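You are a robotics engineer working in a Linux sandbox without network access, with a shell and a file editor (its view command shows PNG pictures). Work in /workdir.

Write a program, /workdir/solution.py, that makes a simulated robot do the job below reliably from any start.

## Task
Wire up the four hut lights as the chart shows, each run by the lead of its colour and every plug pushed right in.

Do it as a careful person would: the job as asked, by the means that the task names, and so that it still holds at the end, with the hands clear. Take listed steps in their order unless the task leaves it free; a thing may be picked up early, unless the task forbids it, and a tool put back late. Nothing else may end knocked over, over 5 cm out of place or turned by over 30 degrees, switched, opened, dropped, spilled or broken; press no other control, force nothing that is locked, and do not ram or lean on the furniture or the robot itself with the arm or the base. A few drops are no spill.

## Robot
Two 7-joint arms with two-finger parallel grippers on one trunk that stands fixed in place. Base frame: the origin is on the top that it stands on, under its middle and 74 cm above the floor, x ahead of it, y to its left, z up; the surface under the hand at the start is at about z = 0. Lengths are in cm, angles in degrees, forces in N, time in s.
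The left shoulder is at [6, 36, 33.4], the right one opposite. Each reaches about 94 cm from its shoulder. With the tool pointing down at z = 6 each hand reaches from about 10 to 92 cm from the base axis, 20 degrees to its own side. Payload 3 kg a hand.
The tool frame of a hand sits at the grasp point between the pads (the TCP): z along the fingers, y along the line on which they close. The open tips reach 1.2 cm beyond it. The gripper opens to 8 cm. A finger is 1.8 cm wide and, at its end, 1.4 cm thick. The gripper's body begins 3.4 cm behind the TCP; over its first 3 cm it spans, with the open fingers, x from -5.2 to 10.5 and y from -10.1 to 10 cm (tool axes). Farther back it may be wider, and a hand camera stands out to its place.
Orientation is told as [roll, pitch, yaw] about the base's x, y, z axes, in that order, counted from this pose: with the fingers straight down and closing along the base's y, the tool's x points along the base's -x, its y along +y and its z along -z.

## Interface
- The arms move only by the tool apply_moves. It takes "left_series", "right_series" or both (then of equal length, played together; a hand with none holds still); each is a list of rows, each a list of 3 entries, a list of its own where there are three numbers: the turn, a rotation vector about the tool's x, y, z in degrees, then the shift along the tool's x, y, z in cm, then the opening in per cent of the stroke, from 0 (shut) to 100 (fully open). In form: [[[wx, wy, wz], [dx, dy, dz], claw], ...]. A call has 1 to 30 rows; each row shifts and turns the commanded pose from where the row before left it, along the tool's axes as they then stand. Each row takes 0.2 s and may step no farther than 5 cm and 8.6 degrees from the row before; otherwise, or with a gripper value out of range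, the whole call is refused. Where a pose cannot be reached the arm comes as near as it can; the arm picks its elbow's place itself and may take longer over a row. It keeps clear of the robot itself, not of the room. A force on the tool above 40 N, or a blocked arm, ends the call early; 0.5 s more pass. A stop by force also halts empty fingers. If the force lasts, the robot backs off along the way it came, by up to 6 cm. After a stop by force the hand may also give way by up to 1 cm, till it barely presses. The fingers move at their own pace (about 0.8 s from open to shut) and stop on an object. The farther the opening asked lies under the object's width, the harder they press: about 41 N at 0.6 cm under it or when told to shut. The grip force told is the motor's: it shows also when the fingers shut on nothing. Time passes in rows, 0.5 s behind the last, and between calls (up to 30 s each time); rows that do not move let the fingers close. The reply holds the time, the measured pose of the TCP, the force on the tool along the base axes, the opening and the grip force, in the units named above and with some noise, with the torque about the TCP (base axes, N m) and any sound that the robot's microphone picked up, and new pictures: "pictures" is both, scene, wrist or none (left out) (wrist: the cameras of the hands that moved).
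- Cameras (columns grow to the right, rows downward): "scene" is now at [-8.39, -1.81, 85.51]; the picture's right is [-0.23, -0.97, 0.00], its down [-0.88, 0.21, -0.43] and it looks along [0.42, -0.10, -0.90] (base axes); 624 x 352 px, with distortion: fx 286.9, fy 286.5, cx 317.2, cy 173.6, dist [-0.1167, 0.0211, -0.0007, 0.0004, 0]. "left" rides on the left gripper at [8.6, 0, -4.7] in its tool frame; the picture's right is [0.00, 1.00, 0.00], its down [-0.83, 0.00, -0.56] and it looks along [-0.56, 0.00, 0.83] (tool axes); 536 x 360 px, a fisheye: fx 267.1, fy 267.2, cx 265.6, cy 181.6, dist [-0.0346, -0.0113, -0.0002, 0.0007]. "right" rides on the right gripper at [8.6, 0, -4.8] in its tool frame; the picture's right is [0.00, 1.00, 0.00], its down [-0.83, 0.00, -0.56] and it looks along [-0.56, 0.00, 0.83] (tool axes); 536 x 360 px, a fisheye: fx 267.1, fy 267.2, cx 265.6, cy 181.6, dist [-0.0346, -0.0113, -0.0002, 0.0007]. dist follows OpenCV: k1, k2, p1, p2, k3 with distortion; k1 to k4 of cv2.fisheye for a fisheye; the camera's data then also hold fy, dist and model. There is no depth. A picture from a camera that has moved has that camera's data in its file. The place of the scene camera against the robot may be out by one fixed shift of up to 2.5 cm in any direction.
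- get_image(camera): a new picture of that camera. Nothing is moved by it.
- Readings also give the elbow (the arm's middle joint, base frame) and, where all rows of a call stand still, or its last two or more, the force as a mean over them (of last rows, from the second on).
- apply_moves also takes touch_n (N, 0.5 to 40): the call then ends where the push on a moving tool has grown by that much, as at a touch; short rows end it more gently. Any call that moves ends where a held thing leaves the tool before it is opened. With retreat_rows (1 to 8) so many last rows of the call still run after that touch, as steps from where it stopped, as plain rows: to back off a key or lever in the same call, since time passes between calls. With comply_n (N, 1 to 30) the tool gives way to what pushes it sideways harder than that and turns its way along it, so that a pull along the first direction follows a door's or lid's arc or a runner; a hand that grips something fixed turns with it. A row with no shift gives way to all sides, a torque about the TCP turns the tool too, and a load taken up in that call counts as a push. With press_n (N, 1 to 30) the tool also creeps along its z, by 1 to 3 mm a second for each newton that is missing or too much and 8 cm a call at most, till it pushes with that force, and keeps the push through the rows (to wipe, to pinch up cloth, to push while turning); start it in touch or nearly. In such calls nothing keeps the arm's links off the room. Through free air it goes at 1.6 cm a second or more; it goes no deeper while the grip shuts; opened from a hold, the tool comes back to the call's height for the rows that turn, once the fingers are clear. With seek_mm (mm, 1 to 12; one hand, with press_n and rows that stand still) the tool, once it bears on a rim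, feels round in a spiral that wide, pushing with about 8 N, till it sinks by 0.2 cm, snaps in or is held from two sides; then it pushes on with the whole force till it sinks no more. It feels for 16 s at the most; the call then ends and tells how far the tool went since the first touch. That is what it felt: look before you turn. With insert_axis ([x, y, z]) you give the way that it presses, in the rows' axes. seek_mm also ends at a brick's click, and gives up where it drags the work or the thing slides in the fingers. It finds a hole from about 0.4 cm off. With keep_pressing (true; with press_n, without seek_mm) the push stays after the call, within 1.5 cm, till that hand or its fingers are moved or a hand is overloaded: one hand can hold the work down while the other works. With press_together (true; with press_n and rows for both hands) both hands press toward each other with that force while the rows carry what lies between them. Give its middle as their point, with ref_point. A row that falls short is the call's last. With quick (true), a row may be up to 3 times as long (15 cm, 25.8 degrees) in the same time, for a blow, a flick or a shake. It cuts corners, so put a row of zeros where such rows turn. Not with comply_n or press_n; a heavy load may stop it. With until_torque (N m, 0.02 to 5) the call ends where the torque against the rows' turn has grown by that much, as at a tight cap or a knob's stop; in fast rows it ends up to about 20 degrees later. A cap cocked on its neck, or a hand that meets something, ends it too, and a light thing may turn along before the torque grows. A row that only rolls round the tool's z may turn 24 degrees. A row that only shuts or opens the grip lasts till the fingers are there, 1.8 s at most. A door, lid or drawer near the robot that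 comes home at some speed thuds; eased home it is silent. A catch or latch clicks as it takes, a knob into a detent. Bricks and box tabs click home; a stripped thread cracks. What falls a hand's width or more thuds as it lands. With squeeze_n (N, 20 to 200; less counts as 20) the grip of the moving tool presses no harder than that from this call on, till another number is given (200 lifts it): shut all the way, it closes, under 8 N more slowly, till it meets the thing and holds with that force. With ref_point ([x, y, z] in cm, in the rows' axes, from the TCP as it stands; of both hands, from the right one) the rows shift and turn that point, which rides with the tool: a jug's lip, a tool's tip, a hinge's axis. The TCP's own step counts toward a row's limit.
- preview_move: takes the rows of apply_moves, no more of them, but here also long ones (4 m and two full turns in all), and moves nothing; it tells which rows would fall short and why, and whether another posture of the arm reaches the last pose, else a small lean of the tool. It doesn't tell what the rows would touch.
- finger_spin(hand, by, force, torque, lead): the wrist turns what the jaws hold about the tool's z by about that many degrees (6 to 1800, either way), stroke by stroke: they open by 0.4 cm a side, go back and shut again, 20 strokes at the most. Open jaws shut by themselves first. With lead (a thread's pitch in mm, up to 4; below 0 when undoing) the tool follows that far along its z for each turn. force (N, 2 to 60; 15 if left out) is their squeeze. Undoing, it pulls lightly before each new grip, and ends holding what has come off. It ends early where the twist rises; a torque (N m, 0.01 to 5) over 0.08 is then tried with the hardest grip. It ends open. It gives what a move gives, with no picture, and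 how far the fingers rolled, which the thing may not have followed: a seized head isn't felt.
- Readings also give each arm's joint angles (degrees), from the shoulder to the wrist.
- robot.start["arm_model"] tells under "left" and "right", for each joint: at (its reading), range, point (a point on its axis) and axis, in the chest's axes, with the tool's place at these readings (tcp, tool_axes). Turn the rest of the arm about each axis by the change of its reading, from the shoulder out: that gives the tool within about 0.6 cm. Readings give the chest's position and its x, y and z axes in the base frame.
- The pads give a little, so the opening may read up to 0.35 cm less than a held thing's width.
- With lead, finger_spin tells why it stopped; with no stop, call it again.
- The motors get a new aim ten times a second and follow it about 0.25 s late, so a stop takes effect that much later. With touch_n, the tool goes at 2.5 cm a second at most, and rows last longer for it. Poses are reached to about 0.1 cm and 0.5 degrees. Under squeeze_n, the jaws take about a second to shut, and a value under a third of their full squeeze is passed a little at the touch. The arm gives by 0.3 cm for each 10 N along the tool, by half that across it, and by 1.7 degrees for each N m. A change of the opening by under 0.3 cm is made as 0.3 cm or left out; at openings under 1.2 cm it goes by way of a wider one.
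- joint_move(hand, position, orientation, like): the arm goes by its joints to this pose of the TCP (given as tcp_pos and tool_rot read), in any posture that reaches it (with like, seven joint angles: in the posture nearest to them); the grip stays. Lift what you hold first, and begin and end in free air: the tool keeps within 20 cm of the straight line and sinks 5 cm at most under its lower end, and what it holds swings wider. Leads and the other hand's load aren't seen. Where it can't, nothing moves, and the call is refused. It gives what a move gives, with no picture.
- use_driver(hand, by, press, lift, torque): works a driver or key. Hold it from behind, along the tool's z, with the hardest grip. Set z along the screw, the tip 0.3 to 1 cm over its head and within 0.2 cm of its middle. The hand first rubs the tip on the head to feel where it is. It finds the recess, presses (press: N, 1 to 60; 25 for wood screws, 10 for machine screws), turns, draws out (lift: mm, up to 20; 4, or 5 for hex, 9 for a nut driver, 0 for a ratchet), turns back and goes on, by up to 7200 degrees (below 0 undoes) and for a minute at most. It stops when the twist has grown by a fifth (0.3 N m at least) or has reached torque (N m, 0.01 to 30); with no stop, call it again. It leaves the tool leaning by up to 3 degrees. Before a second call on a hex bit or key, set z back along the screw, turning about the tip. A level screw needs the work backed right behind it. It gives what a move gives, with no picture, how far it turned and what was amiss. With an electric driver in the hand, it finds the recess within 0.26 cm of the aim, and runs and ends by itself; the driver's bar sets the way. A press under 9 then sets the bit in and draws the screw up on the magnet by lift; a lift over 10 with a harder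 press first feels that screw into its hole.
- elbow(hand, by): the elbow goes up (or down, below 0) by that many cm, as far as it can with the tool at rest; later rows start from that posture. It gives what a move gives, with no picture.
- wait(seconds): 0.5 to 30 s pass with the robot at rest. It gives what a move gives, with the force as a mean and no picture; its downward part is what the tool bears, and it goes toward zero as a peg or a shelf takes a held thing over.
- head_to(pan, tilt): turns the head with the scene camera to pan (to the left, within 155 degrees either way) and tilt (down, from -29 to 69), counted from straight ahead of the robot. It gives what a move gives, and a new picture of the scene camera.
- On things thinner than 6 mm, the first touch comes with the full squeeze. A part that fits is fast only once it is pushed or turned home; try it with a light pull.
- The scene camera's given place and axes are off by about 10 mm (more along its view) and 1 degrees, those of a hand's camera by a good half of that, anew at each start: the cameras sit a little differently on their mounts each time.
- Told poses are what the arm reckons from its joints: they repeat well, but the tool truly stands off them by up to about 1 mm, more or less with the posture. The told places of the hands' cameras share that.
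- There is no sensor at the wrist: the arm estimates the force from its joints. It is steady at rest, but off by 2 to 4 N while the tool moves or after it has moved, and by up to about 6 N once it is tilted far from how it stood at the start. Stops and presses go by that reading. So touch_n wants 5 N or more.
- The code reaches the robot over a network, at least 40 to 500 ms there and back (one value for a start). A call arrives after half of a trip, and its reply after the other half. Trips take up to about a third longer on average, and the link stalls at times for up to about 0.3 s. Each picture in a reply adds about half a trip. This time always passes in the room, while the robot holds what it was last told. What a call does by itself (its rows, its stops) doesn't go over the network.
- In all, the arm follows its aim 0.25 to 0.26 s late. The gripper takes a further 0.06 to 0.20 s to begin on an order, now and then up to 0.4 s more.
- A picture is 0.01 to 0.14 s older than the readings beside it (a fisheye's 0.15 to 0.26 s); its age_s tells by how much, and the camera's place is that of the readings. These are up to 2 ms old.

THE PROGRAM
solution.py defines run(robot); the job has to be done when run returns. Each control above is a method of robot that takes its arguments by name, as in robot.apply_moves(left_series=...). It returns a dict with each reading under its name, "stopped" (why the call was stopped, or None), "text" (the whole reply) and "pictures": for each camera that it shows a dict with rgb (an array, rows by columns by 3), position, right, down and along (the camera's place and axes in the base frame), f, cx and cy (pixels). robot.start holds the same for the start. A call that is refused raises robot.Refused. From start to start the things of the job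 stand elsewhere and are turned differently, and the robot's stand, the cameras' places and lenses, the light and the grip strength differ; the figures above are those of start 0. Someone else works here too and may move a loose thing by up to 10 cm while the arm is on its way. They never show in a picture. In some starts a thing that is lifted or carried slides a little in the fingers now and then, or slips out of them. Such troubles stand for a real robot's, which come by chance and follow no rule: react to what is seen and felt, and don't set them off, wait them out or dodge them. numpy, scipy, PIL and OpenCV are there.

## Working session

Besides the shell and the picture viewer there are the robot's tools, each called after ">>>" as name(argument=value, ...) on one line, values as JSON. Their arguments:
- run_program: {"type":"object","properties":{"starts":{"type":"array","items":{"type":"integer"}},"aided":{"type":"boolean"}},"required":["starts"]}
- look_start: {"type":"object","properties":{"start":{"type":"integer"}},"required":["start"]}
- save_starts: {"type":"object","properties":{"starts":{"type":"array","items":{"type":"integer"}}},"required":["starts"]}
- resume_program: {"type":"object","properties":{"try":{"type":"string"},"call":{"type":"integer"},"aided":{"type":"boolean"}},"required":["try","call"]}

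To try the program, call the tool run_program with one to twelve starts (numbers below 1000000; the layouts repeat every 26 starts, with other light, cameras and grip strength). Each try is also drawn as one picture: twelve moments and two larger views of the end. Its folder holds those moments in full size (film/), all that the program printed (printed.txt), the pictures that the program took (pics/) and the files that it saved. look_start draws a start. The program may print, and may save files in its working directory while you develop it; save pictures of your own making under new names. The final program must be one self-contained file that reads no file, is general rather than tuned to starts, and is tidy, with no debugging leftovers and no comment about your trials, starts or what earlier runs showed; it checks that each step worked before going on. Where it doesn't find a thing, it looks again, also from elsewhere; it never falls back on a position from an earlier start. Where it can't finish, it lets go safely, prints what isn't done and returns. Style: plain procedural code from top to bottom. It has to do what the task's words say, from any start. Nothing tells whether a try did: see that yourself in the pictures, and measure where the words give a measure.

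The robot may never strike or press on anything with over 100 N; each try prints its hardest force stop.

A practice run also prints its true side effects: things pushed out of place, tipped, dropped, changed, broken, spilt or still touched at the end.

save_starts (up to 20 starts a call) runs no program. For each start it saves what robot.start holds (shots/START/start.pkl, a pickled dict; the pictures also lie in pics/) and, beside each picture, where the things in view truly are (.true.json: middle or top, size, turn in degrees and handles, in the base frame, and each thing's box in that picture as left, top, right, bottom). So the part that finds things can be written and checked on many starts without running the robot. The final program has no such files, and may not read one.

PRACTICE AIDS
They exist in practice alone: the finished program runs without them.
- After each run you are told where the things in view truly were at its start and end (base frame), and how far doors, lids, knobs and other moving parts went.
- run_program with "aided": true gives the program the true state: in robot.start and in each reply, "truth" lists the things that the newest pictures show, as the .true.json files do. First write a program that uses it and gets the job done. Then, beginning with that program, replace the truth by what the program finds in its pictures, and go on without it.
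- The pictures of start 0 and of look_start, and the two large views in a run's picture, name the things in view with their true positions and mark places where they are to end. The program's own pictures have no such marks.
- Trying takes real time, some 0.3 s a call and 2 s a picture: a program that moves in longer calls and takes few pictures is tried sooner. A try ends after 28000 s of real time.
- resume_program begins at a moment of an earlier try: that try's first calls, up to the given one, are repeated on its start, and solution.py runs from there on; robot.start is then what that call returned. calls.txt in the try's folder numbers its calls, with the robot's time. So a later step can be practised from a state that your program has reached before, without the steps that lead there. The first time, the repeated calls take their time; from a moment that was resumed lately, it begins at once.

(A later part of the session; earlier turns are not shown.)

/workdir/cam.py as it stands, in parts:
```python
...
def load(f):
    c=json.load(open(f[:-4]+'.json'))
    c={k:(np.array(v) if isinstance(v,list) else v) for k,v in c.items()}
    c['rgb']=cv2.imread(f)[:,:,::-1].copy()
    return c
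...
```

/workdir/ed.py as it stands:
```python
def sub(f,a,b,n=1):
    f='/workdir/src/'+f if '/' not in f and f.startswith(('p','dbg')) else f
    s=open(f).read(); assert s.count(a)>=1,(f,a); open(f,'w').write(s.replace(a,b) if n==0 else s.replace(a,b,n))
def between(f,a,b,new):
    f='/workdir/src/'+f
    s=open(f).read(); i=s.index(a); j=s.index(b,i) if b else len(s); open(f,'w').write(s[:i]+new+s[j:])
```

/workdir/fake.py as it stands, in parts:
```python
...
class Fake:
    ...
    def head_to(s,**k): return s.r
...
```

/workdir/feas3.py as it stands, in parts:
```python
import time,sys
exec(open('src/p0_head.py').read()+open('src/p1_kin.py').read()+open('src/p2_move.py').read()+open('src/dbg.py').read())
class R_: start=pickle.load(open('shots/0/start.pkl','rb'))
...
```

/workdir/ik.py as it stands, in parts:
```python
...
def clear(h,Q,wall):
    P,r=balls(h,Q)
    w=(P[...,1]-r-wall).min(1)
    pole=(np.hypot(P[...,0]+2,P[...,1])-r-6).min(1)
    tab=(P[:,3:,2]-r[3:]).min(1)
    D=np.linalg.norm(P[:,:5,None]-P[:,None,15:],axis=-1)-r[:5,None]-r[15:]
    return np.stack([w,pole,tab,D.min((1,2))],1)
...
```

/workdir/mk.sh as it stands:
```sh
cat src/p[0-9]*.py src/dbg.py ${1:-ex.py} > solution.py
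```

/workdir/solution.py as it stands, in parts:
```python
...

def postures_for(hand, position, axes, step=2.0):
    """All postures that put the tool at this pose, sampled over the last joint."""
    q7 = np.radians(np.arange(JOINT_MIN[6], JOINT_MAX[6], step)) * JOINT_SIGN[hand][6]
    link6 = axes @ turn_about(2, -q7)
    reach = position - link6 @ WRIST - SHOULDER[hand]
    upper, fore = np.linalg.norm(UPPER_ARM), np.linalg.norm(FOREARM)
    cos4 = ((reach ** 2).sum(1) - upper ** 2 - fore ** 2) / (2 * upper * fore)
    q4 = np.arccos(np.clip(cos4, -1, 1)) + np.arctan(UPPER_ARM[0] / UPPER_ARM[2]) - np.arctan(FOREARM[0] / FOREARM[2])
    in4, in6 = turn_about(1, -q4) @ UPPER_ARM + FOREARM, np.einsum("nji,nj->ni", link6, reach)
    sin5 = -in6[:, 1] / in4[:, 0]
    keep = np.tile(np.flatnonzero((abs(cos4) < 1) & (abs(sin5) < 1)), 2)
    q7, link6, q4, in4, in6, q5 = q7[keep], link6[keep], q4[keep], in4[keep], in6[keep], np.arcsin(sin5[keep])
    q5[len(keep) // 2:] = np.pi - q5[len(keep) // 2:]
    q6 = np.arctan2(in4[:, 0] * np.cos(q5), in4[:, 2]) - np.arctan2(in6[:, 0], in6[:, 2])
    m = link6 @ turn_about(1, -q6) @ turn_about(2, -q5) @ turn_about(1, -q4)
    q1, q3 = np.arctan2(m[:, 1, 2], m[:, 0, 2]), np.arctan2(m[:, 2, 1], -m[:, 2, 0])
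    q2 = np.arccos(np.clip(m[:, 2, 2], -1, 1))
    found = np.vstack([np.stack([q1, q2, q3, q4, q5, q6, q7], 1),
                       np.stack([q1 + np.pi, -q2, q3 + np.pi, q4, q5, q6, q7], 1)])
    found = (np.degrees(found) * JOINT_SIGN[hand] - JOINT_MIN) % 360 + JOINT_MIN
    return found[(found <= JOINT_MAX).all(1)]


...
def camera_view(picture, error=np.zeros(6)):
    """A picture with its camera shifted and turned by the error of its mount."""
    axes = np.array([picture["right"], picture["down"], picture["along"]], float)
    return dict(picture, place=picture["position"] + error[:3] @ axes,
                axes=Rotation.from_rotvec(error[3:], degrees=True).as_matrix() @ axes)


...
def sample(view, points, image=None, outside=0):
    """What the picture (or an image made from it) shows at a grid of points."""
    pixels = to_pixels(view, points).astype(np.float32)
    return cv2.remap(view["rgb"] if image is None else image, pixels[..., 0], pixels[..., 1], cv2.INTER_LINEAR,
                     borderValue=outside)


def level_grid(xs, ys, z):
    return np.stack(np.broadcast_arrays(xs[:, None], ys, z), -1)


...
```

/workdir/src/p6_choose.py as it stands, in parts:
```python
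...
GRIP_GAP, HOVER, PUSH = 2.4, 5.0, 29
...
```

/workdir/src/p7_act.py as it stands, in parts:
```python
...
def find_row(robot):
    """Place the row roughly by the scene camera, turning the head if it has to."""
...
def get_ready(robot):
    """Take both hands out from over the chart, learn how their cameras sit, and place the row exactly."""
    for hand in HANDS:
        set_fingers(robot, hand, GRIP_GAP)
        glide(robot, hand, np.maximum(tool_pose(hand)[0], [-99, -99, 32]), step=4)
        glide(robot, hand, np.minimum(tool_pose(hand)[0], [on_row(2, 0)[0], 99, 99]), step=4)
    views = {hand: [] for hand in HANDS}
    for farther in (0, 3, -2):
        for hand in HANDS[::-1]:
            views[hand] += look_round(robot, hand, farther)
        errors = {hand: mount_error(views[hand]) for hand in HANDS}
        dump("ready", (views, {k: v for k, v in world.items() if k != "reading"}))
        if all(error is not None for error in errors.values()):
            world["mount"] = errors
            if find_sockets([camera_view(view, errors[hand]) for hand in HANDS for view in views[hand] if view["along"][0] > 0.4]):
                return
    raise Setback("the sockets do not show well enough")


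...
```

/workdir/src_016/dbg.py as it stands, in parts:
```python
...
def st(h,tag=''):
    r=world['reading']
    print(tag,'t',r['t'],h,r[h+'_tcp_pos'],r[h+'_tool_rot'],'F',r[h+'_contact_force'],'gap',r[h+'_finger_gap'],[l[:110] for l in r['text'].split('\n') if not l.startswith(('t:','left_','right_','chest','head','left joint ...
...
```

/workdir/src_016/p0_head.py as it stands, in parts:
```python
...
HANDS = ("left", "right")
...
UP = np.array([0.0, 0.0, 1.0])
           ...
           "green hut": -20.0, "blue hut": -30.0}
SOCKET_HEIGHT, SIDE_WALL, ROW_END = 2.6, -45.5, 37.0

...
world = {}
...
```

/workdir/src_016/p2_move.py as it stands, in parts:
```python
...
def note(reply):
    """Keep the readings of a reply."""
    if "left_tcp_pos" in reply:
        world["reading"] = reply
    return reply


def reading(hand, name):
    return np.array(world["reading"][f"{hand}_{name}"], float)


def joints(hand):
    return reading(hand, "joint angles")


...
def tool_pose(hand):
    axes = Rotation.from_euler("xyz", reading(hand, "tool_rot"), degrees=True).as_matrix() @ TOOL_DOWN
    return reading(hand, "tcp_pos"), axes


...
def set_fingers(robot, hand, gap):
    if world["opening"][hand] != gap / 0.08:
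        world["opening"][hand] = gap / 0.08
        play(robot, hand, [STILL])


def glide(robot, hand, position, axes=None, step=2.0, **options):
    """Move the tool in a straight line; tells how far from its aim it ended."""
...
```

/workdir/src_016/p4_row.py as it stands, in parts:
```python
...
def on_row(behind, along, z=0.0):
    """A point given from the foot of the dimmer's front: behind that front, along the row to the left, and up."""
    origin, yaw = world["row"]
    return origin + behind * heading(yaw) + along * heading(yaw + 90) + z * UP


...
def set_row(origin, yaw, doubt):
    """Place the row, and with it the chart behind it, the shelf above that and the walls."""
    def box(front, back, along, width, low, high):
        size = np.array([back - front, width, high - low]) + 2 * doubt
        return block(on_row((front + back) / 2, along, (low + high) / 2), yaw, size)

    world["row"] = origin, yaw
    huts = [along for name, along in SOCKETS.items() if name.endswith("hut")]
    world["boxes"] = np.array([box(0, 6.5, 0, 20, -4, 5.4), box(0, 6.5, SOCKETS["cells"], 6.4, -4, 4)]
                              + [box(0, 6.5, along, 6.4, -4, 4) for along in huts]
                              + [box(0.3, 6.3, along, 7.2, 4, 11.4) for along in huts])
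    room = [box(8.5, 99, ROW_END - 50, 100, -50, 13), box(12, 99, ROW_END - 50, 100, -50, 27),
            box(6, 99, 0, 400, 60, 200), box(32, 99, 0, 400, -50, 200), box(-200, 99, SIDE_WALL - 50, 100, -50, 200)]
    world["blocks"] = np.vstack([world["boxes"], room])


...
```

```bash
cd /workdir; cat > ex.py <<'E'

def run(robot):
    world.clear()
    world.update({"reading": robot.start, "opening": {hand: 100.0 for hand in HANDS}, "hands": HANDS, "seated": set(),
                  "mount": {hand: np.zeros(6) for hand in HANDS}, "tried": [], "socket postures": {},
                  "refused": {hand: np.full((1, 7), 999.0) for hand in HANDS}})
    find_row(robot)
    for pan,tilt in ((0,25),(55,45)):
        note(robot.head_to(pan=pan,tilt=tilt))
    h="left"
    set_fingers(robot,h,GRIP_GAP)
    st(h)
    for k in range(8):
        p=tool_pose(h)[0]
        glide(robot,h,p-[2.5,0,0],step=1.3,touch_n=12)
        st(h); print(joints(h),reading(h,'elbow'),reading(h,'moment'))
        if world['reading']['stopped']: break
    note(robot.head_to(pan=0,tilt=25))
E
sh mk.sh
```

```text
(no output)
```

>>> run_program(starts=[107])

```text
start 107: the program ran to its end; ended at 12 s after 6 calls; force stops 0; side effects: none; picture: runs/020_start107/film.png
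truly, at the start (base frame, cm): black lead middle [29.5, -13.7, 0.7]; black plug middle [26.2, 12.5, 0.7], turned -174.0 degrees; black plug middle [28.4, -39.9, 0.7], turned -7.0 degrees; yellow lead middle [30.5, -18.1, 0.3]; yellow plug middle [32.2, 7.6, 0.7], turned 8.0 degrees; yellow plug middle [25.7, -43.7, 0.7], turned -178.0 degrees; blue lead middle [37.3, -14.8, 0.3]; blue plug middle [37.2, 11.8, 0.7], turned -18.0 degrees; blue plug middle [37.3, -41.4, 0.7], turned -47.0 degrees; red lead middle [25.1, 2.2, 0.3]; red plug middle [25.3, 28.9, 0.7], turned -10.0 degrees; red plug middle [25.0, -24.4, 0.7], turned -10.0 degrees; green lead middle [29.7, -10.2, 0.3]; green plug middle [28.6, 16.4, 0.7], turned 1.0 degrees; green plug middle [30.1, -36.8, 0.7], turned 179.0 degrees; wiring chart middle [59.1, -5.9, 13.3], turned -88.0 degrees
truly, at the end (base frame, cm): black lead middle [29.5, -13.7, 0.7]; black plug middle [28.4, -39.9, 0.7], turned -7.0 degrees; yellow lead middle [30.5, -18.1, 0.3]; yellow plug middle [32.2, 7.6, 0.7], turned 8.0 degrees; yellow plug middle [25.7, -43.7, 0.7], turned -178.0 degrees; blue lead middle [37.3, -14.8, 0.3]; blue plug middle [37.2, 11.8, 0.7], turned -18.0 degrees; blue plug middle [37.3, -41.4, 0.7], turned -47.0 degrees; red lead middle [25.1, 2.2, 0.3]; red plug middle [25.0, -24.4, 0.7], turned -10.0 degrees; green lead middle [29.7, -10.2, 0.3]; green plug middle [28.6, 16.4, 0.7], turned 1.0 degrees; green plug middle [30.1, -36.8, 0.7], turned 179.0 degrees; wiring chart middle [59.1, -5.9, 13.3], turned -88.0 degrees
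 t 5.5 left [61.14, -3.75, 35.93] [-0.1, 0.1, 0.0] F [0.1, 0.0, 0.0] gap 2.46 []
 t 7.3 left [58.62, -3.81, 35.94] [-0.1, 0.0, 0.0] F [0.0, 0.4, -0.3] gap 2.46 []
[34.7 19.   2.8 88.9 -0.9 72.1 37.6] [20.6  25.39 60.6 ] [ 0.04 -0.24 -0.04]
 t 9.4 left [56.22, -3.66, 35.71] [0.1, 0.2, 0.1] F [0.6, -0.5, 1.7] gap 2.46 ['the left wrist leant on something, up to 12 N', 'stops so far: 1', 'stopped in row 2 (left hand): the arm was blocked; the commanded pose is now the measured one']
[35.3 15.4  3.4 94.3 -0.9 70.5 39. ] [19.1  26.2  61.69] [ 0.07 -0.08 -0.09]
```

```bash
cd /workdir; ls runs/020_start107/pics; python - <<'E'
import cv2,glob,numpy as np
fs=sorted(glob.glob('runs/020_start107/pics/*scene.png'))[1:]
ims=[cv2.resize(cv2.imread(f),None,fx=1.5,fy=1.5) for f in fs]
cv2.imwrite('v/a.png',np.vstack(ims))
E
```

```text
000_left.json
000_left.png
000_right.json
000_right.png
000_scene.json
000_scene.png
001_scene.json
001_scene.png
002_scene.json
002_scene.png
007_scene.json
007_scene.png
```

View /workdir/v/a.png

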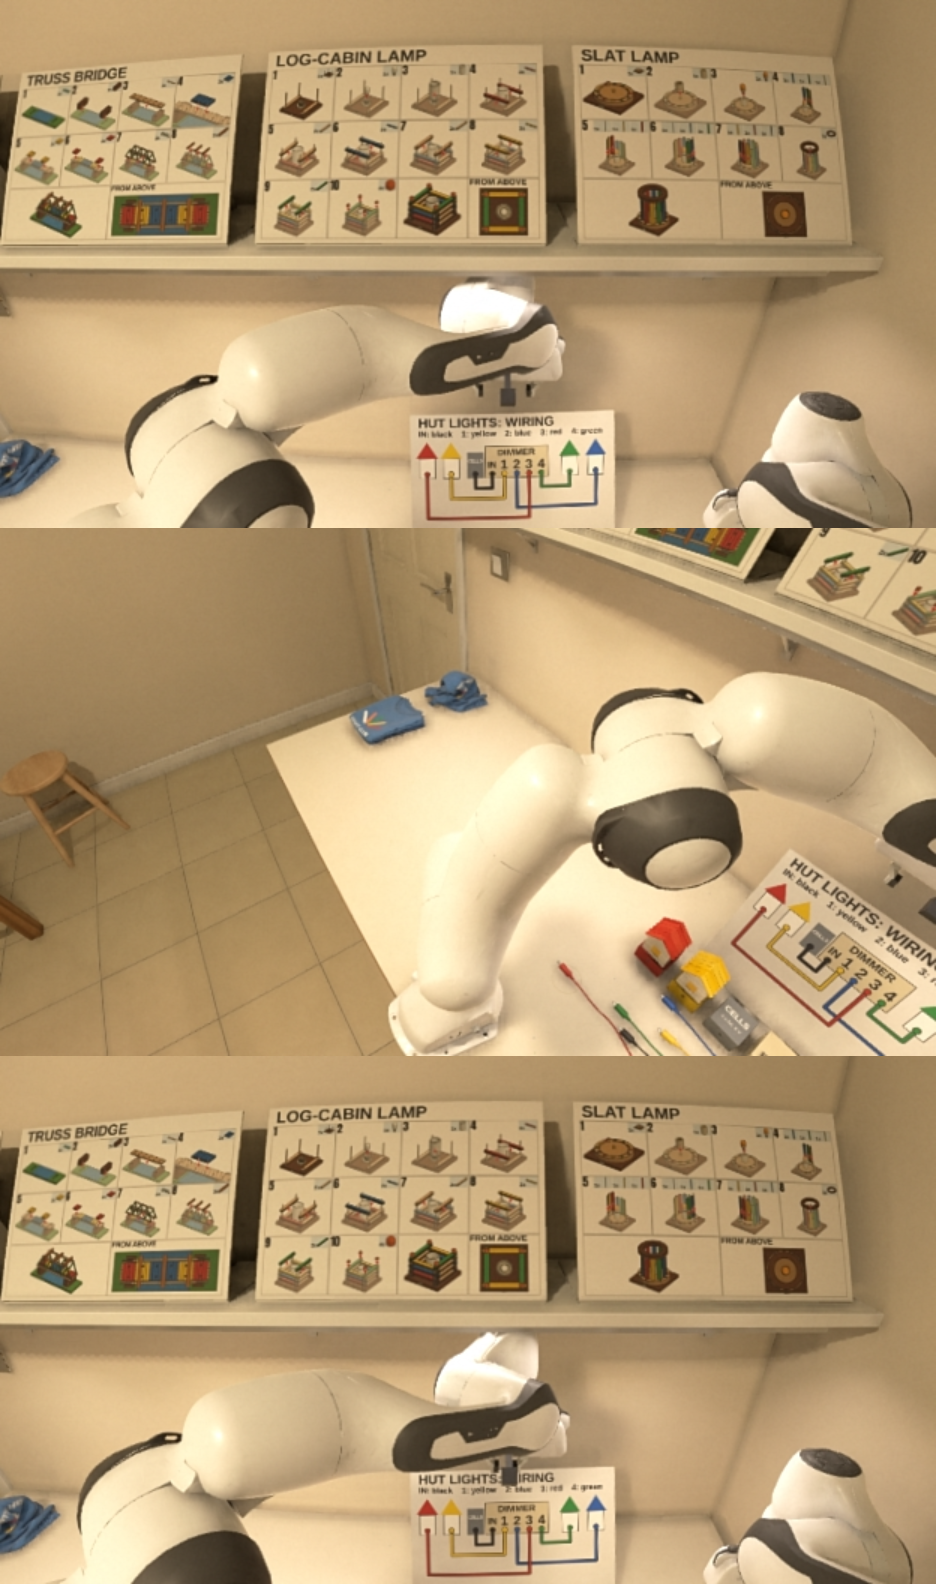

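```bash
cd /workdir; : > ex.py; sh mk.sh; python - <<'E'
import json,cv2,numpy as np
from solution import *
d=json.load(open('runs/020_start107/pics/002_scene.json'))
d['rgb']=cv2.imread('runs/020_start107/pics/002_scene.png')[...,::-1].copy()
d.setdefault('model','pinhole')
v=camera_view({**d,'position':np.array(d['position'])})
xs=np.arange(90,-20,-0.2);ys=np.arange(190,20,-0.2)
im=sample(v,level_grid(xs,ys,0.0))[...,::-1].copy()
for x in range(-20,90,20):
    cv2.line(im,(0,int((90-x)/.2)),(im.shape[1],int((90-x)/.2)),(0,0,0),1);cv2.putText(im,str(x),(0,int((90-x)/.2)),0,.5,(0,0,255))
for y in range(20,190,20):
    cv2.line(im,(int((190-y)/.2),0),(int((190-y)/.2),im.shape[0]),(0,0,0),1);cv2.putText(im,str(y),(int((190-y)/.2),12),0,.5,(0,0,255))
cv2.imwrite('v/a.png',im)
E
```

```text
(no output)
```

View /workdir/v/a.png

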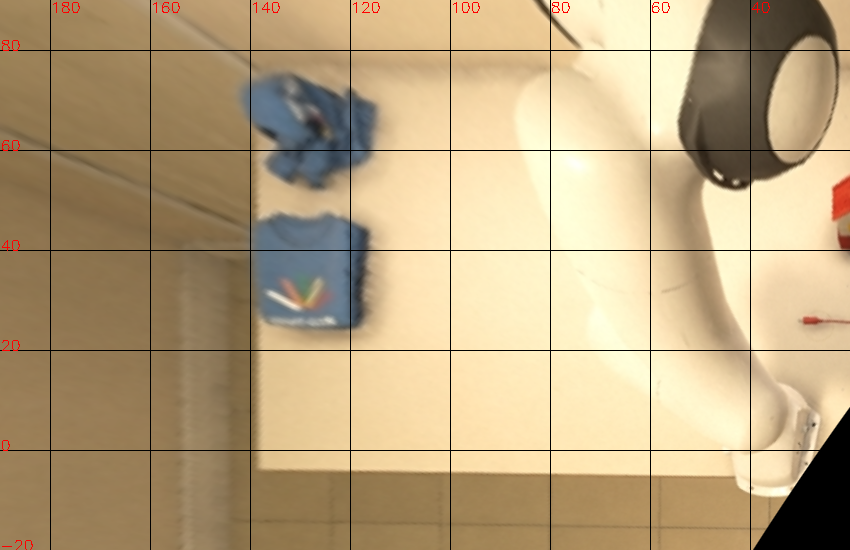

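```bash
cd /workdir; cat > ex.py <<'E'

def run(robot):
    world.clear()
    world.update({"reading": robot.start})
    note(robot.head_to(pan=60,tilt=45))
E
sh mk.sh
```

```text
(no output)
```

>>> run_program(starts=[0,8,9,14,19,21,25,114,122,123,126,129])

```text
start 0: the program ran to its end; ended at 2 s after 1 calls; force stops 0; side effects: none; picture: runs/021_start0/film.png
truly, at the start (base frame, cm): black lead middle [26.6, -17.6, 0.3]; black plug middle [26.1, 8.9, 0.7], turned 180.0 degrees; black plug middle [26.4, -44.0, 0.7], turned -1.0 degrees; yellow lead middle [35.3, -24.1, 0.3]; yellow plug middle [33.1, 2.4, 0.7], turned 3.0 degrees; yellow plug middle [37.6, -50.7, 0.7], turned -173.0 degrees; blue lead middle [31.3, -12.9, 0.3]; blue plug middle [36.8, 12.6, 0.7], turned 157.0 degrees; blue plug middle [29.9, -39.5, 0.7], turned -21.0 degrees; red lead middle [28.5, 0.0, 0.3]; red plug middle [32.7, 26.2, 0.7], turned -26.0 degrees; red plug middle [24.4, -26.2, 0.7], turned 178.0 degrees; green lead middle [21.1, -14.3, 0.3]; green plug middle [19.6, 12.3, 0.7], turned -2.0 degrees; green plug middle [22.6, -40.8, 0.7], turned -171.0 degrees; wiring chart middle [60.2, -7.2, 13.3], turned -85.0 degrees
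truly, at the end (base frame, cm): black lead middle [26.6, -17.6, 0.3]; black plug middle [26.1, 8.9, 0.7], turned 180.0 degrees; black plug middle [26.4, -44.0, 0.7], turned -1.0 degrees; yellow lead middle [35.3, -24.1, 0.3]; yellow plug middle [33.1, 2.4, 0.7], turned 3.0 degrees; yellow plug middle [37.6, -50.7, 0.7], turned -173.0 degrees; blue lead middle [31.3, -12.9, 0.3]; blue plug middle [36.8, 12.6, 0.7], turned 157.0 degrees; blue plug middle [29.9, -39.5, 0.7], turned -21.0 degrees; red lead middle [28.5, 0.0, 0.3]; red plug middle [32.7, 26.2, 0.7], turned -26.0 degrees; red plug middle [24.4, -26.2, 0.7], turned 178.0 degrees; green lead middle [21.1, -14.3, 0.3]; green plug middle [19.6, 12.3, 0.7], turned -2.0 degrees; green plug middle [22.6, -40.8, 0.7], turned -171.0 degrees; wiring chart middle [60.2, -7.2, 13.3], turned -85.0 degrees

start 8: the program ran to its end; ended at 2 s after 1 calls; force stops 0; side effects: none; picture: runs/021_start8/film.png
truly, at the start (base frame, cm): black lead middle [36.5, -6.1, 0.3]; black plug middle [36.7, 20.3, 0.7], turned 1.0 degrees; black plug middle [35.4, -32.0, 0.7], turned -165.0 degrees; yellow lead middle [36.2, -20.6, 0.3]; yellow plug middle [33.6, 5.7, 0.7], turned 180.0 degrees; yellow plug middle [38.7, -47.1, 0.7], turned 2.0 degrees; blue lead middle [30.0, -2.1, 0.3]; blue plug middle [28.9, 24.5, 0.7], turned -16.0 degrees; blue plug middle [31.0, -28.7, 0.7], turned -45.0 degrees; red lead middle [24.0, -1.9, 0.3]; red plug middle [24.6, 24.7, 0.7], turned -9.0 degrees; red plug middle [23.5, -28.5, 0.7], turned -11.0 degrees; green lead middle [17.4, -3.6, 0.3]; green plug middle [16.3, 23.0, 0.7], turned -3.0 degrees; green plug middle [18.7, -30.2, 0.7], turned -171.0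 degrees; wiring chart middle [60.8, -12.0, 13.3], turned -88.0 degrees
truly, at the end (base frame, cm): black lead middle [36.5, -6.1, 0.3]; black plug middle [36.7, 20.3, 0.7], turned 1.0 degrees; black plug middle [35.4, -32.0, 0.7], turned -165.0 degrees; yellow lead middle [36.2, -20.6, 0.3]; yellow plug middle [33.6, 5.7, 0.7], turned 180.0 degrees; yellow plug middle [38.7, -47.1, 0.7], turned 2.0 degrees; blue lead middle [30.0, -2.1, 0.3]; blue plug middle [28.9, 24.5, 0.7], turned -16.0 degrees; blue plug middle [31.0, -28.7, 0.7], turned -45.0 degrees; red lead middle [24.0, -1.9, 0.3]; red plug middle [24.6, 24.7, 0.7], turned -9.0 degrees; red plug middle [23.5, -28.5, 0.7], turned -11.0 degrees; green lead middle [17.4, -3.6, 0.3]; green plug middle [16.3, 23.0, 0.7], turned -3.0 degrees; green plug middle [18.7, -30.2, 0.7], turned -171.0 degrees; wiring chart middle [60.8, -12.0, 13.3], turned -88.0 degrees

start 9: the program ran to its end; ended at 2 s after 1 calls; force stops 0; side effects: none; picture: runs/021_start9/film.png
truly, at the start (base frame, cm): black lead middle [23.7, -12.3, 0.3]; black plug middle [23.2, 14.3, 0.7], turned 0.0 degrees; black plug middle [24.3, -38.9, 0.7], turned -178.0 degrees; yellow lead middle [30.1, -19.9, 0.3]; yellow plug middle [30.1, 6.6, 0.7], turned -1.0 degrees; yellow plug middle [30.0, -46.4, 0.7], turned -179.0 degrees; blue lead middle [30.1, -2.5, 0.3]; blue plug middle [28.5, 24.0, 0.7], turned -176.0 degrees; blue plug middle [31.4, -29.1, 0.7], turned -1.0 degrees; red lead middle [19.3, 6.3, 0.3]; red plug middle [19.3, 32.9, 0.7], turned -8.0 degrees; red plug middle [19.3, -20.3, 0.7], turned -10.0 degrees; green lead middle [18.2, -17.7, 0.3]; green plug middle [17.5, 8.9, 0.7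], turned -4.0 degrees; wiring chart middle [54.2, -6.9, 13.3], turned -87.0 degrees
truly, at the end (base frame, cm): black plug middle [23.2, 14.3, 0.7], turned 0.0 degrees; black plug middle [24.3, -38.9, 0.7], turned -178.0 degrees; yellow lead middle [30.1, -19.9, 0.3]; yellow plug middle [30.0, -46.4, 0.7], turned -179.0 degrees; blue lead middle [30.1, -2.5, 0.3]; blue plug middle [28.5, 24.0, 0.7], turned -176.0 degrees; blue plug middle [31.4, -29.1, 0.7], turned -1.0 degrees; red lead middle [19.3, 6.3, 0.3]; red plug middle [19.3, 32.9, 0.7], turned -8.0 degrees; wiring chart middle [54.2, -6.9, 13.3], turned -87.0 degrees

start 14: the program ran to its end; ended at 2 s after 1 calls; force stops 0; side effects: none; picture: runs/021_start14/film.png
truly, at the start (base frame, cm): black lead middle [28.7, -21.1, 0.3]; black plug middle [22.6, 4.1, 0.7], turned 32.0 degrees; black plug middle [29.1, -47.6, 0.7], turned -179.0 degrees; yellow lead middle [34.1, -26.8, 0.3]; yellow plug middle [33.3, -0.2, 0.7], turned -44.0 degrees; yellow plug middle [34.7, -53.4, 0.7], turned -47.0 degrees; blue lead middle [31.0, -4.8, 0.4]; blue plug middle [26.4, 21.2, 0.7], turned 3.0 degrees; blue plug middle [35.8, -31.0, 0.7], turned -177.0 degrees; red lead middle [28.4, -6.3, 0.3]; red plug middle [32.2, 20.0, 0.7], turned -13.0 degrees; red plug middle [24.7, -32.6, 0.7], turned -14.0 degrees; green lead middle [19.4, -16.1, 0.3]; green plug middle [21.9, 10.3, 0.7], turned -174.0 degrees; green plug middle [17.2, -42.7, 0.7], turned -170.0 degrees; wiring chart middle [62.2, -15.7, 13.3], turned -90.0 degrees
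truly, at the end (base frame, cm): black lead middle [28.7, -21.1, 0.3]; black plug middle [22.6, 4.1, 0.7], turned 32.0 degrees; black plug middle [29.1, -47.6, 0.7], turned -179.0 degrees; yellow lead middle [34.1, -26.8, 0.3]; yellow plug middle [33.3, -0.2, 0.7], turned -44.0 degrees; yellow plug middle [34.7, -53.4, 0.7], turned -47.0 degrees; blue lead middle [31.0, -4.8, 0.4]; blue plug middle [26.4, 21.2, 0.7], turned 3.0 degrees; blue plug middle [35.8, -31.0, 0.7], turned -177.0 degrees; red lead middle [28.4, -6.3, 0.3]; red plug middle [32.2, 20.0, 0.7], turned -13.0 degrees; red plug middle [24.7, -32.6, 0.7], turned -14.0 degrees; green lead middle [19.4, -16.1, 0.3]; green plug middle [21.9, 10.3, 0.7], turned -174.0 degrees; green plug middle [17.2, -42.7, 0.7], turned -170.0 degrees; wiring chart middle [62.2, -15.7, 13.3], turned -90.0 degrees

start 19: the program ran to its end; ended at 2 s after 1 calls; force stops 0; side effects: none; picture: runs/021_start19/film.png
truly, at the start (base frame, cm): black lead middle [26.4, -16.9, 0.3]; black plug middle [27.2, 9.7, 0.7], turned -2.0 degrees; black plug middle [25.8, -43.5, 0.7], turned 179.0 degrees; yellow lead middle [35.7, -17.8, 0.3]; yellow plug middle [34.9, 8.8, 0.7], turned -15.0 degrees; yellow plug middle [36.6, -44.5, 0.7], turned -123.0 degrees; blue lead middle [29.6, -1.8, 0.3]; blue plug middle [29.6, 24.8, 0.7], turned -21.0 degrees; blue plug middle [29.6, -28.4, 0.7], turned -50.0 degrees; red lead middle [20.5, -3.1, 0.3]; red plug middle [17.2, 23.1, 0.7], turned -176.0 degrees; red plug middle [24.5, -29.2, 0.7], turned 5.0 degrees; green lead middle [20.2, -12.4, 0.3]; green plug middle [22.7, 14.0, 0.7], turned -1.0 degrees; green plug middle [18.1, -38.8, 0.7],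 turned 176.0 degrees; wiring chart middle [60.7, -11.1, 13.3], turned -97.0 degrees
truly, at the end (base frame, cm): black lead middle [26.4, -16.9, 0.3]; black plug middle [27.2, 9.7, 0.7], turned -2.0 degrees; black plug middle [25.8, -43.5, 0.7], turned 179.0 degrees; yellow lead middle [35.7, -17.8, 0.3]; yellow plug middle [34.9, 8.8, 0.7], turned -15.0 degrees; yellow plug middle [36.6, -44.5, 0.7], turned -123.0 degrees; blue lead middle [29.6, -1.8, 0.3]; blue plug middle [29.6, 24.8, 0.7], turned -21.0 degrees; blue plug middle [29.6, -28.4, 0.7], turned -50.0 degrees; red lead middle [20.5, -3.1, 0.3]; red plug middle [17.2, 23.1, 0.7], turned -176.0 degrees; red plug middle [24.5, -29.2, 0.7], turned 5.0 degrees; green lead middle [20.2, -12.4, 0.3]; green plug middle [22.7, 14.0, 0.7], turned -1.0 degrees; green plug middle [18.1, -38.8, 0.7], turned 176.0 degrees; wiring chart middle [60.7, -11.1, 13.3], turned -97.0 degrees

start 21: the program ran to its end; ended at 2 s after 1 calls; force stops 0; side effects: none; picture: runs/021_start21/film.png
truly, at the start (base frame, cm): black lead middle [27.2, -30.8, 0.3]; black plug middle [28.1, -4.2, 0.7], turned -3.0 degrees; black plug middle [26.4, -57.4, 0.7], turned 179.0 degrees; yellow lead middle [36.1, -21.6, 0.3]; yellow plug middle [35.4, 5.1, 0.7], turned -21.0 degrees; yellow plug middle [36.8, -48.2, 0.7], turned -148.0 degrees; blue lead middle [32.3, -12.9, 0.3]; blue plug middle [28.5, 13.5, 0.7], turned -139.0 degrees; blue plug middle [34.6, -39.4, 0.7], turned -17.0 degrees; red lead middle [21.7, -21.3, 0.3]; red plug middle [25.1, 5.1, 0.7], turned -177.0 degrees; red plug middle [18.3, -47.7, 0.7], turned 23.0 degrees; green lead middle [19.3, -31.5, 0.3]; green plug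 middle [20.0, -4.9, 0.7], turned -8.0 degrees; green plug middle [18.9, -58.1, 0.7], turned -175.0 degrees; wiring chart middle [60.5, -10.1, 13.3], turned -89.0 degrees
truly, at the end (base frame, cm): black lead middle [27.2, -30.8, 0.3]; black plug middle [28.1, -4.2, 0.7], turned -3.0 degrees; black plug middle [26.4, -57.4, 0.7], turned 179.0 degrees; yellow lead middle [36.1, -21.6, 0.3]; yellow plug middle [35.4, 5.1, 0.7], turned -21.0 degrees; yellow plug middle [36.8, -48.2, 0.7], turned -148.0 degrees; blue lead middle [32.3, -12.9, 0.3]; blue plug middle [28.5, 13.5, 0.7], turned -139.0 degrees; blue plug middle [34.6, -39.4, 0.7], turned -17.0 degrees; red lead middle [21.7, -21.3, 0.3]; red plug middle [25.1, 5.1, 0.7], turned -177.0 degrees; red plug middle [18.3, -47.7, 0.7], turned 23.0 degrees; green lead middle [19.3, -31.5, 0.3]; green plug middle [20.0, -4.9, 0.7], turned -8.0 degrees; green plug middle [18.9, -58.1, 0.7], turned -175.0 degrees; wiring chart middle [60.5, -10.1, 13.3], turned -89.0 degrees

start 25: the program ran to its end; ended at 2 s after 1 calls; force stops 0; side effects: none; picture: runs/021_start25/film.png
truly, at the start (base frame, cm): black lead middle [21.3, -12.9, 0.3]; black plug middle [21.2, 13.7, 0.7], turned 0.0 degrees; black plug middle [21.6, -39.5, 0.7], turned -179.0 degrees; yellow lead middle [27.7, -10.8, 0.3]; yellow plug middle [27.3, 15.6, 0.7], turned 173.0 degrees; yellow plug middle [28.0, -37.3, 0.7], turned 1.0 degrees; blue lead middle [28.9, 1.4, 0.3]; blue plug middle [31.8, 27.4, 0.7], turned -2.0 degrees; blue plug middle [24.4, -24.4, 0.7], turned -179.0 degrees; red lead middle [28.6, 2.6, 0.4]; red plug middle [23.3, 27.6, 0.7], turned -177.0 degrees; red plug middle [30.8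, -21.7, 0.7], turned -23.0 degrees; green lead middle [15.6, -5.1, 0.3]; green plug middle [14.3, 21.5, 0.7], turned -3.0 degrees; green plug middle [17.0, -31.7, 0.7], turned -171.0 degrees; wiring chart middle [55.2, -3.4, 13.3], turned -88.0 degrees
truly, at the end (base frame, cm): black lead middle [21.3, -12.9, 0.3]; black plug middle [21.2, 13.7, 0.7], turned 0.0 degrees; black plug middle [21.6, -39.5, 0.7], turned -179.0 degrees; yellow lead middle [27.7, -10.8, 0.3]; yellow plug middle [27.3, 15.6, 0.7], turned 173.0 degrees; yellow plug middle [28.0, -37.3, 0.7], turned 1.0 degrees; blue lead middle [28.9, 1.4, 0.3]; blue plug middle [31.8, 27.4, 0.7], turned -2.0 degrees; blue plug middle [24.4, -24.4, 0.7], turned -179.0 degrees; red lead middle [28.6, 2.6, 0.4]; red plug middle [23.3, 27.6, 0.7], turned -177.0 degrees; red plug middle [30.8, -21.7, 0.7], turned -23.0 degrees; green lead middle [15.6, -5.1, 0.3]; green plug middle [14.3, 21.5, 0.7], turned -3.0 degrees; green plug middle [17.0, -31.7, 0.7], turned -171.0 degrees; wiring chart middle [55.2, -3.4, 13.3], turned -88.0 degrees

start 114: the program ran to its end; ended at 2 s after 1 calls; force stops 0; side effects: none; picture: runs/021_start114/film.png
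truly, at the start (base frame, cm): black lead middle [27.4, -16.8, 0.3]; black plug middle [26.4, 9.9, 0.7], turned 2.0 degrees; black plug middle [28.6, -43.4, 0.7], turned -177.0 degrees; yellow lead middle [33.4, -16.4, 0.3]; yellow plug middle [33.0, 10.2, 0.7], turned -15.0 degrees; yellow plug middle [33.8, -43.0, 0.7], turned -134.0 degrees; blue lead middle [30.0, -4.5, 0.3]; blue plug middle [28.6, 22.1, 0.7], turned -14.0 degrees; blue plug middle [31.2, -31.1, 0.7], turned -52.0 degrees; red lead middle [23.8, -4.9, 0.3]; red plug middle [24.4, 21.7, 0.7], turned -9.0 degrees; red plug middle [23.3, -31.5, 0.7], turned -11.0 degrees; green lead middle [20.0, -17.9, 0.3]; green plug middle [16.2, 8.5, 0.7], turned 3.0 degrees; green plug middle [23.8, -44.3, 0.7], turned -166.0 degrees; wiring chart middle [62.6, -23.6, 13.3], turned -88.0 degrees
truly, at the end (base frame, cm): black lead middle [27.4, -16.8, 0.3]; black plug middle [26.4, 9.9, 0.7], turned 2.0 degrees; black plug middle [28.6, -43.4, 0.7], turned -177.0 degrees; yellow lead middle [33.4, -16.4, 0.3]; yellow plug middle [33.0, 10.2, 0.7], turned -15.0 degrees; yellow plug middle [33.8, -43.0, 0.7], turned -134.0 degrees; blue lead middle [30.0, -4.5, 0.3]; blue plug middle [28.6, 22.1, 0.7], turned -14.0 degrees; blue plug middle [31.2, -31.1, 0.7], turned -52.0 degrees; red lead middle [23.8, -4.9, 0.3]; red plug middle [24.4, 21.7, 0.7], turned -9.0 degrees; red plug middle [23.3, -31.5, 0.7], turned -11.0 degrees; green lead middle [20.0, -17.9, 0.3]; green plug middle [16.2, 8.5, 0.7], turned 3.0 degrees; green plug middle [23.8, -44.3, 0.7], turned -166.0 degrees; wiring chart middle [62.6, -23.6, 13.3], turned -88.0 degrees

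start 122: the program ran to its end; ended at 2 s after 1 calls; force stops 0; side effects: none; picture: runs/021_start122/film.png
truly, at the start (base frame, cm): black lead middle [34.5, -24.7, 0.3]; black plug middle [35.8, 1.8, 0.7], turned 4.0 degrees; black plug middle [33.5, -51.3, 0.7], turned 178.0 degrees; yellow lead middle [30.3, -17.2, 0.4]; yellow plug middle [32.4, 9.2, 0.7], turned -4.0 degrees; yellow plug middle [28.8, -43.6, 0.7], turned -180.0 degrees; blue lead middle [30.8, -11.0, 0.4]; blue plug middle [31.4, 15.6, 0.7], turned 173.0 degrees; blue plug middle [29.8, -37.5, 0.7], turned -3.0 degrees; red lead middle [31.8, 2.0, 0.3]; red plug middle [28.9, 28.4, 0.7], turned -163.0 degrees; red plug middle [35.8, -24.4, 0.7], turned 39.0 degrees; green lead middle [20.5, -24.5, 0.3]; green plug middle [19.7, 2.2, 0.7], turned -4.0 degrees; green plug middle [21.5, -51.1, 0.7], turned -172.0 degrees; wiring chart middle [60.9, -20.2, 13.3], turned -96.0 degrees
truly, at the end (base frame, cm): black lead middle [34.5, -24.7, 0.3]; black plug middle [35.8, 1.8, 0.7], turned 4.0 degrees; black plug middle [33.5, -51.3, 0.7], turned 178.0 degrees; yellow lead middle [30.3, -17.2, 0.4]; yellow plug middle [32.4, 9.2, 0.7], turned -4.0 degrees; yellow plug middle [28.8, -43.6, 0.7], turned -180.0 degrees; blue lead middle [30.8, -11.0, 0.4]; blue plug middle [31.4, 15.6, 0.7], turned 173.0 degrees; blue plug middle [29.8, -37.5, 0.7], turned -3.0 degrees; red lead middle [31.8, 2.0, 0.3]; red plug middle [28.9, 28.4, 0.7], turned -163.0 degrees; red plug middle [35.8, -24.4, 0.7], turned 39.0 degrees; green lead middle [20.5, -24.5, 0.3]; green plug middle [19.7, 2.2, 0.7], turned -4.0 degrees; green plug middle [21.5, -51.1, 0.7], turned -172.0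 degrees; wiring chart middle [60.9, -20.2, 13.3], turned -96.0 degrees

start 123: the program ran to its end; ended at 3 s after 1 calls; force stops 0; side effects: none; picture: runs/021_start123/film.png
truly, at the start (base frame, cm): black lead middle [26.4, -16.9, 0.3]; black plug middle [27.2, 9.7, 0.7], turned -2.0 degrees; black plug middle [25.8, -43.5, 0.7], turned 179.0 degrees; yellow lead middle [35.7, -17.8, 0.3]; yellow plug middle [34.9, 8.8, 0.7], turned -15.0 degrees; yellow plug middle [36.6, -44.4, 0.7], turned -123.0 degrees; blue lead middle [29.6, -1.8, 0.3]; blue plug middle [29.5, 24.8, 0.7], turned -21.0 degrees; blue plug middle [29.6, -28.4, 0.7], turned -50.0 degrees; red lead middle [20.5, -3.1, 0.3]; red plug middle [17.2, 23.1, 0.7], turned -176.0 degrees; red plug middle [24.5, -29.2, 0.7], turned 5.0 degrees; green lead middle [20.2, -12.4, 0.3]; green plug middle [22.7, 14.0, 0.7], turned -1.0 degrees; green plug middle [18.1, -38.8, 0.7], turned 176.0 degrees; wiring chart middle [60.7, -11.1, 13.3], turned -97.0 degrees
truly, at the end (base frame, cm): black lead middle [26.4, -16.9, 0.3]; black plug middle [27.2, 9.7, 0.7], turned -2.0 degrees; black plug middle [25.8, -43.5, 0.7], turned 179.0 degrees; yellow lead middle [35.7, -17.8, 0.3]; yellow plug middle [34.9, 8.8, 0.7], turned -15.0 degrees; yellow plug middle [36.6, -44.4, 0.7], turned -123.0 degrees; blue lead middle [29.6, -1.8, 0.3]; blue plug middle [29.5, 24.8, 0.7], turned -21.0 degrees; blue plug middle [29.6, -28.4, 0.7], turned -50.0 degrees; red lead middle [20.5, -3.1, 0.3]; red plug middle [17.2, 23.1, 0.7], turned -176.0 degrees; red plug middle [24.5, -29.2, 0.7], turned 5.0 degrees; green lead middle [20.2, -12.4, 0.3]; green plug middle [22.7, 14.0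, 0.7], turned -1.0 degrees; green plug middle [18.1, -38.8, 0.7], turned 176.0 degrees; wiring chart middle [60.7, -11.1, 13.3], turned -97.0 degrees

start 126: the program ran to its end; ended at 2 s after 1 calls; force stops 0; side effects: none; picture: runs/021_start126/film.png
truly, at the start (base frame, cm): black lead middle [36.9, -12.8, 0.3]; black plug middle [36.7, 13.7, 0.7], turned -1.0 degrees; black plug middle [36.8, -39.2, 0.7], turned -171.0 degrees; yellow lead middle [37.3, -30.1, 0.3]; yellow plug middle [34.2, -3.7, 0.7], turned 0.0 degrees; yellow plug middle [41.1, -56.4, 0.7], turned -168.0 degrees; blue lead middle [32.3, -6.6, 0.3]; blue plug middle [32.7, 20.0, 0.7], turned -24.0 degrees; blue plug middle [31.7, -33.3, 0.7], turned -39.0 degrees; red lead middle [28.7, -8.4, 0.3]; red plug middle [28.7, 18.2, 0.7], turned -8.0 degrees; red plug middle [28.8, -35.0, 0.7], turned -10.0 degrees; green lead middle [20.8, -18.5, 0.3]; green plug middle [18.3, 8.1, 0.7], turned 0.0 degrees; green plug middle [23.4, -45.0, 0.7], turned -168.0 degrees; wiring chart middle [62.2, -3.7, 13.3], turned -91.0 degrees
truly, at the end (base frame, cm): black lead middle [36.9, -12.8, 0.3]; black plug middle [36.7, 13.7, 0.7], turned -1.0 degrees; black plug middle [36.8, -39.2, 0.7], turned -171.0 degrees; yellow lead middle [37.3, -30.1, 0.3]; yellow plug middle [34.2, -3.7, 0.7], turned 0.0 degrees; yellow plug middle [41.1, -56.4, 0.7], turned -168.0 degrees; blue lead middle [32.3, -6.6, 0.3]; blue plug middle [32.7, 20.0, 0.7], turned -24.0 degrees; blue plug middle [31.7, -33.3, 0.7], turned -39.0 degrees; red lead middle [28.7, -8.4, 0.3]; red plug middle [28.7, 18.2, 0.7], turned -8.0 degrees; red plug middle [28.8, -35.0, 0.7], turned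 -10.0 degrees; green lead middle [20.8, -18.5, 0.3]; green plug middle [18.3, 8.1, 0.7], turned 0.0 degrees; green plug middle [23.4, -45.0, 0.7], turned -168.0 degrees; wiring chart middle [62.2, -3.7, 13.3], turned -91.0 degrees

start 129: the program ran to its end; ended at 2 s after 1 calls; force stops 0; side effects: none; picture: runs/021_start129/film.png
truly, at the start (base frame, cm): black lead middle [21.3, -12.9, 0.3]; black plug middle [21.2, 13.7, 0.7], turned 0.0 degrees; black plug middle [21.6, -39.5, 0.7], turned -179.0 degrees; yellow lead middle [27.7, -10.8, 0.3]; yellow plug middle [27.3, 15.6, 0.7], turned 173.0 degrees; yellow plug middle [28.0, -37.3, 0.7], turned 1.0 degrees; blue lead middle [28.9, 1.4, 0.3]; blue plug middle [31.8, 27.4, 0.7], turned -2.0 degrees; blue plug middle [24.4, -24.4, 0.7], turned -179.0 degrees; red lead middle [28.6, 2.6, 0.4]; red plug middle [23.3, 27.6, 0.7], turned -177.0 degrees; red plug middle [30.8, -21.7, 0.7], turned -23.0 degrees; green lead middle [15.6, -5.1, 0.3]; green plug middle [14.3, 21.5, 0.7], turned -3.0 degrees; green plug middle [17.0, -31.7, 0.7], turned -171.0 degrees; wiring chart middle [55.2, -3.4, 13.3], turned -88.0 degrees
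truly, at the end (base frame, cm): black lead middle [21.3, -12.9, 0.3]; black plug middle [21.2, 13.7, 0.7], turned 0.0 degrees; black plug middle [21.6, -39.5, 0.7], turned -179.0 degrees; yellow lead middle [27.7, -10.8, 0.3]; yellow plug middle [27.3, 15.6, 0.7], turned 173.0 degrees; yellow plug middle [28.0, -37.3, 0.7], turned 1.0 degrees; blue lead middle [28.9, 1.4, 0.3]; blue plug middle [31.8, 27.4, 0.7], turned -2.0 degrees; blue plug middle [24.4, -24.4, 0.7], turned -179.0 degrees; red lead middle [28.6, 2.6, 0.4]; red plug middle [23.3, 27.6, 0.7], turned -177.0 degrees; red plug middle [30.8, -21.7, 0.7], turned -23.0 degrees; green lead middle [15.6, -5.1, 0.3]; green plug middle [14.3, 21.5, 0.7], turned -3.0 degrees; green plug middle [17.0, -31.7, 0.7], turned -171.0 degrees; wiring chart middle [55.2, -3.4, 13.3], turned -88.0 degrees
```

```bash
cd /workdir; : > ex.py; sh mk.sh; python - <<'E'
import json,cv2,numpy as np
from solution import *
out=[]
for s in [0, 8, 9, 14, 19, 21, 25, 114, 122, 123, 126, 129]:
    d=json.load(open(f'runs/021_start{s}/pics/001_scene.json'))
    d['rgb']=cv2.imread(f'runs/021_start{s}/pics/001_scene.png')[...,::-1].copy()
    d.setdefault('model','pinhole')
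    v=camera_view({**d,'position':np.array(d['position'])})
    c=.4
    xs=np.arange(90,-20,-c);ys=np.arange(160,40,-c)
    im=sample(v,level_grid(xs,ys,0.0))[...,::-1].copy()
    for x in range(-20,90,20):
        cv2.line(im,(0,int((90-x)/c)),(im.shape[1],int((90-x)/c)),(0,0,0),1);cv2.putText(im,str(x),(0,int((90-x)/c)),0,.4,(0,0,255))
    for y in range(40,170,20):
        cv2.line(im,(int((160-y)/c),0),(int((160-y)/c),im.shape[0]),(0,0,0),1);cv2.putText(im,str(y),(int((160-y)/c),12),0,.4,(0,0,255))
    cv2.putText(im,str(s),(200,260),0,.8,(255,0,0),2)
    out.append(im)
cv2.imwrite('v/a.png',np.vstack([np.hstack(out[i:i+4]) for i in (0,4,8)]))
E
```

```text
(no output)
```

View /workdir/v/a.png

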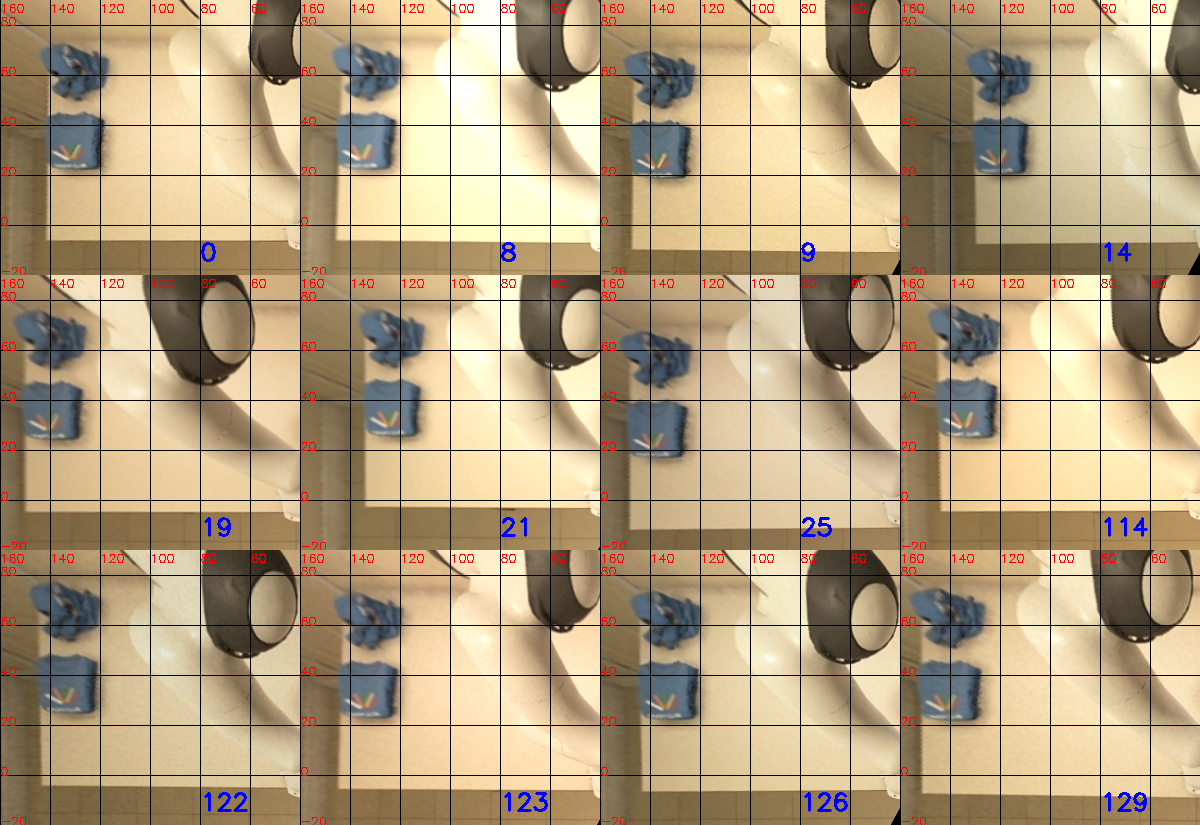

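```bash
cd /workdir; python - <<'E'
from ed import *
sub('p4_row.py','''box(-200, 99, SIDE_WALL - 50, 100, -50, 200)]''','''box(-200, 99, SIDE_WALL - 50, 100, -50, 200),
            box(-200, 99, FREE_END + 50, 100, -50, 9)]''')
sub('p4_row.py','the chart behind it, the shelf above that and the walls."""','the chart behind it, the shelf above that, the walls and the things at the table\'s end."""')
sub('p0_head.py','SOCKET_HEIGHT, SIDE_WALL, ROW_END = 2.6, -45.5, 37.0','SOCKET_HEIGHT, SIDE_WALL, ROW_END, FREE_END = 2.6, -45.5, 37.0, 128.5')
sub('p7_act.py','''        glide(robot, hand, np.maximum(tool_pose(hand)[0], [-99, -99, 32]), step=4)
        glide(robot, hand, np.minimum(tool_pose(hand)[0], [on_row(2, 0)[0], 99, 99]), step=4)''','''        glide(robot, hand, tool_pose(hand)[0] * [1, 1, 0] + 30.5 * UP, touch_n=12)
        glide(robot, hand, np.minimum(tool_pose(hand)[0], [on_row(2, 0)[0], 99, 99]), touch_n=12)''')
sub('p7_act.py','Take both hands out from over the chart, learn','Draw both hands out between the chart and the shelf, learn')
E
sh mk.sh; python - <<'E'
import pickle,glob,cv2,numpy as np
ims=[]
for f in sorted(glob.glob('runs/018_*/d*_chart.pkl')):
    views,row=pickle.load(open(f,'rb'))
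    ims.append(np.hstack([v['rgb'][...,::-1] for v in views]))
print(len(ims))
cv2.imwrite('v/a.png',np.vstack([np.hstack([cv2.resize(i,None,fx=.7,fy=.7,interpolation=cv2.INTER_AREA) for i in ims[k:k+2]]) for k in (0,2,4,6)]))
E
```

```text
8
```

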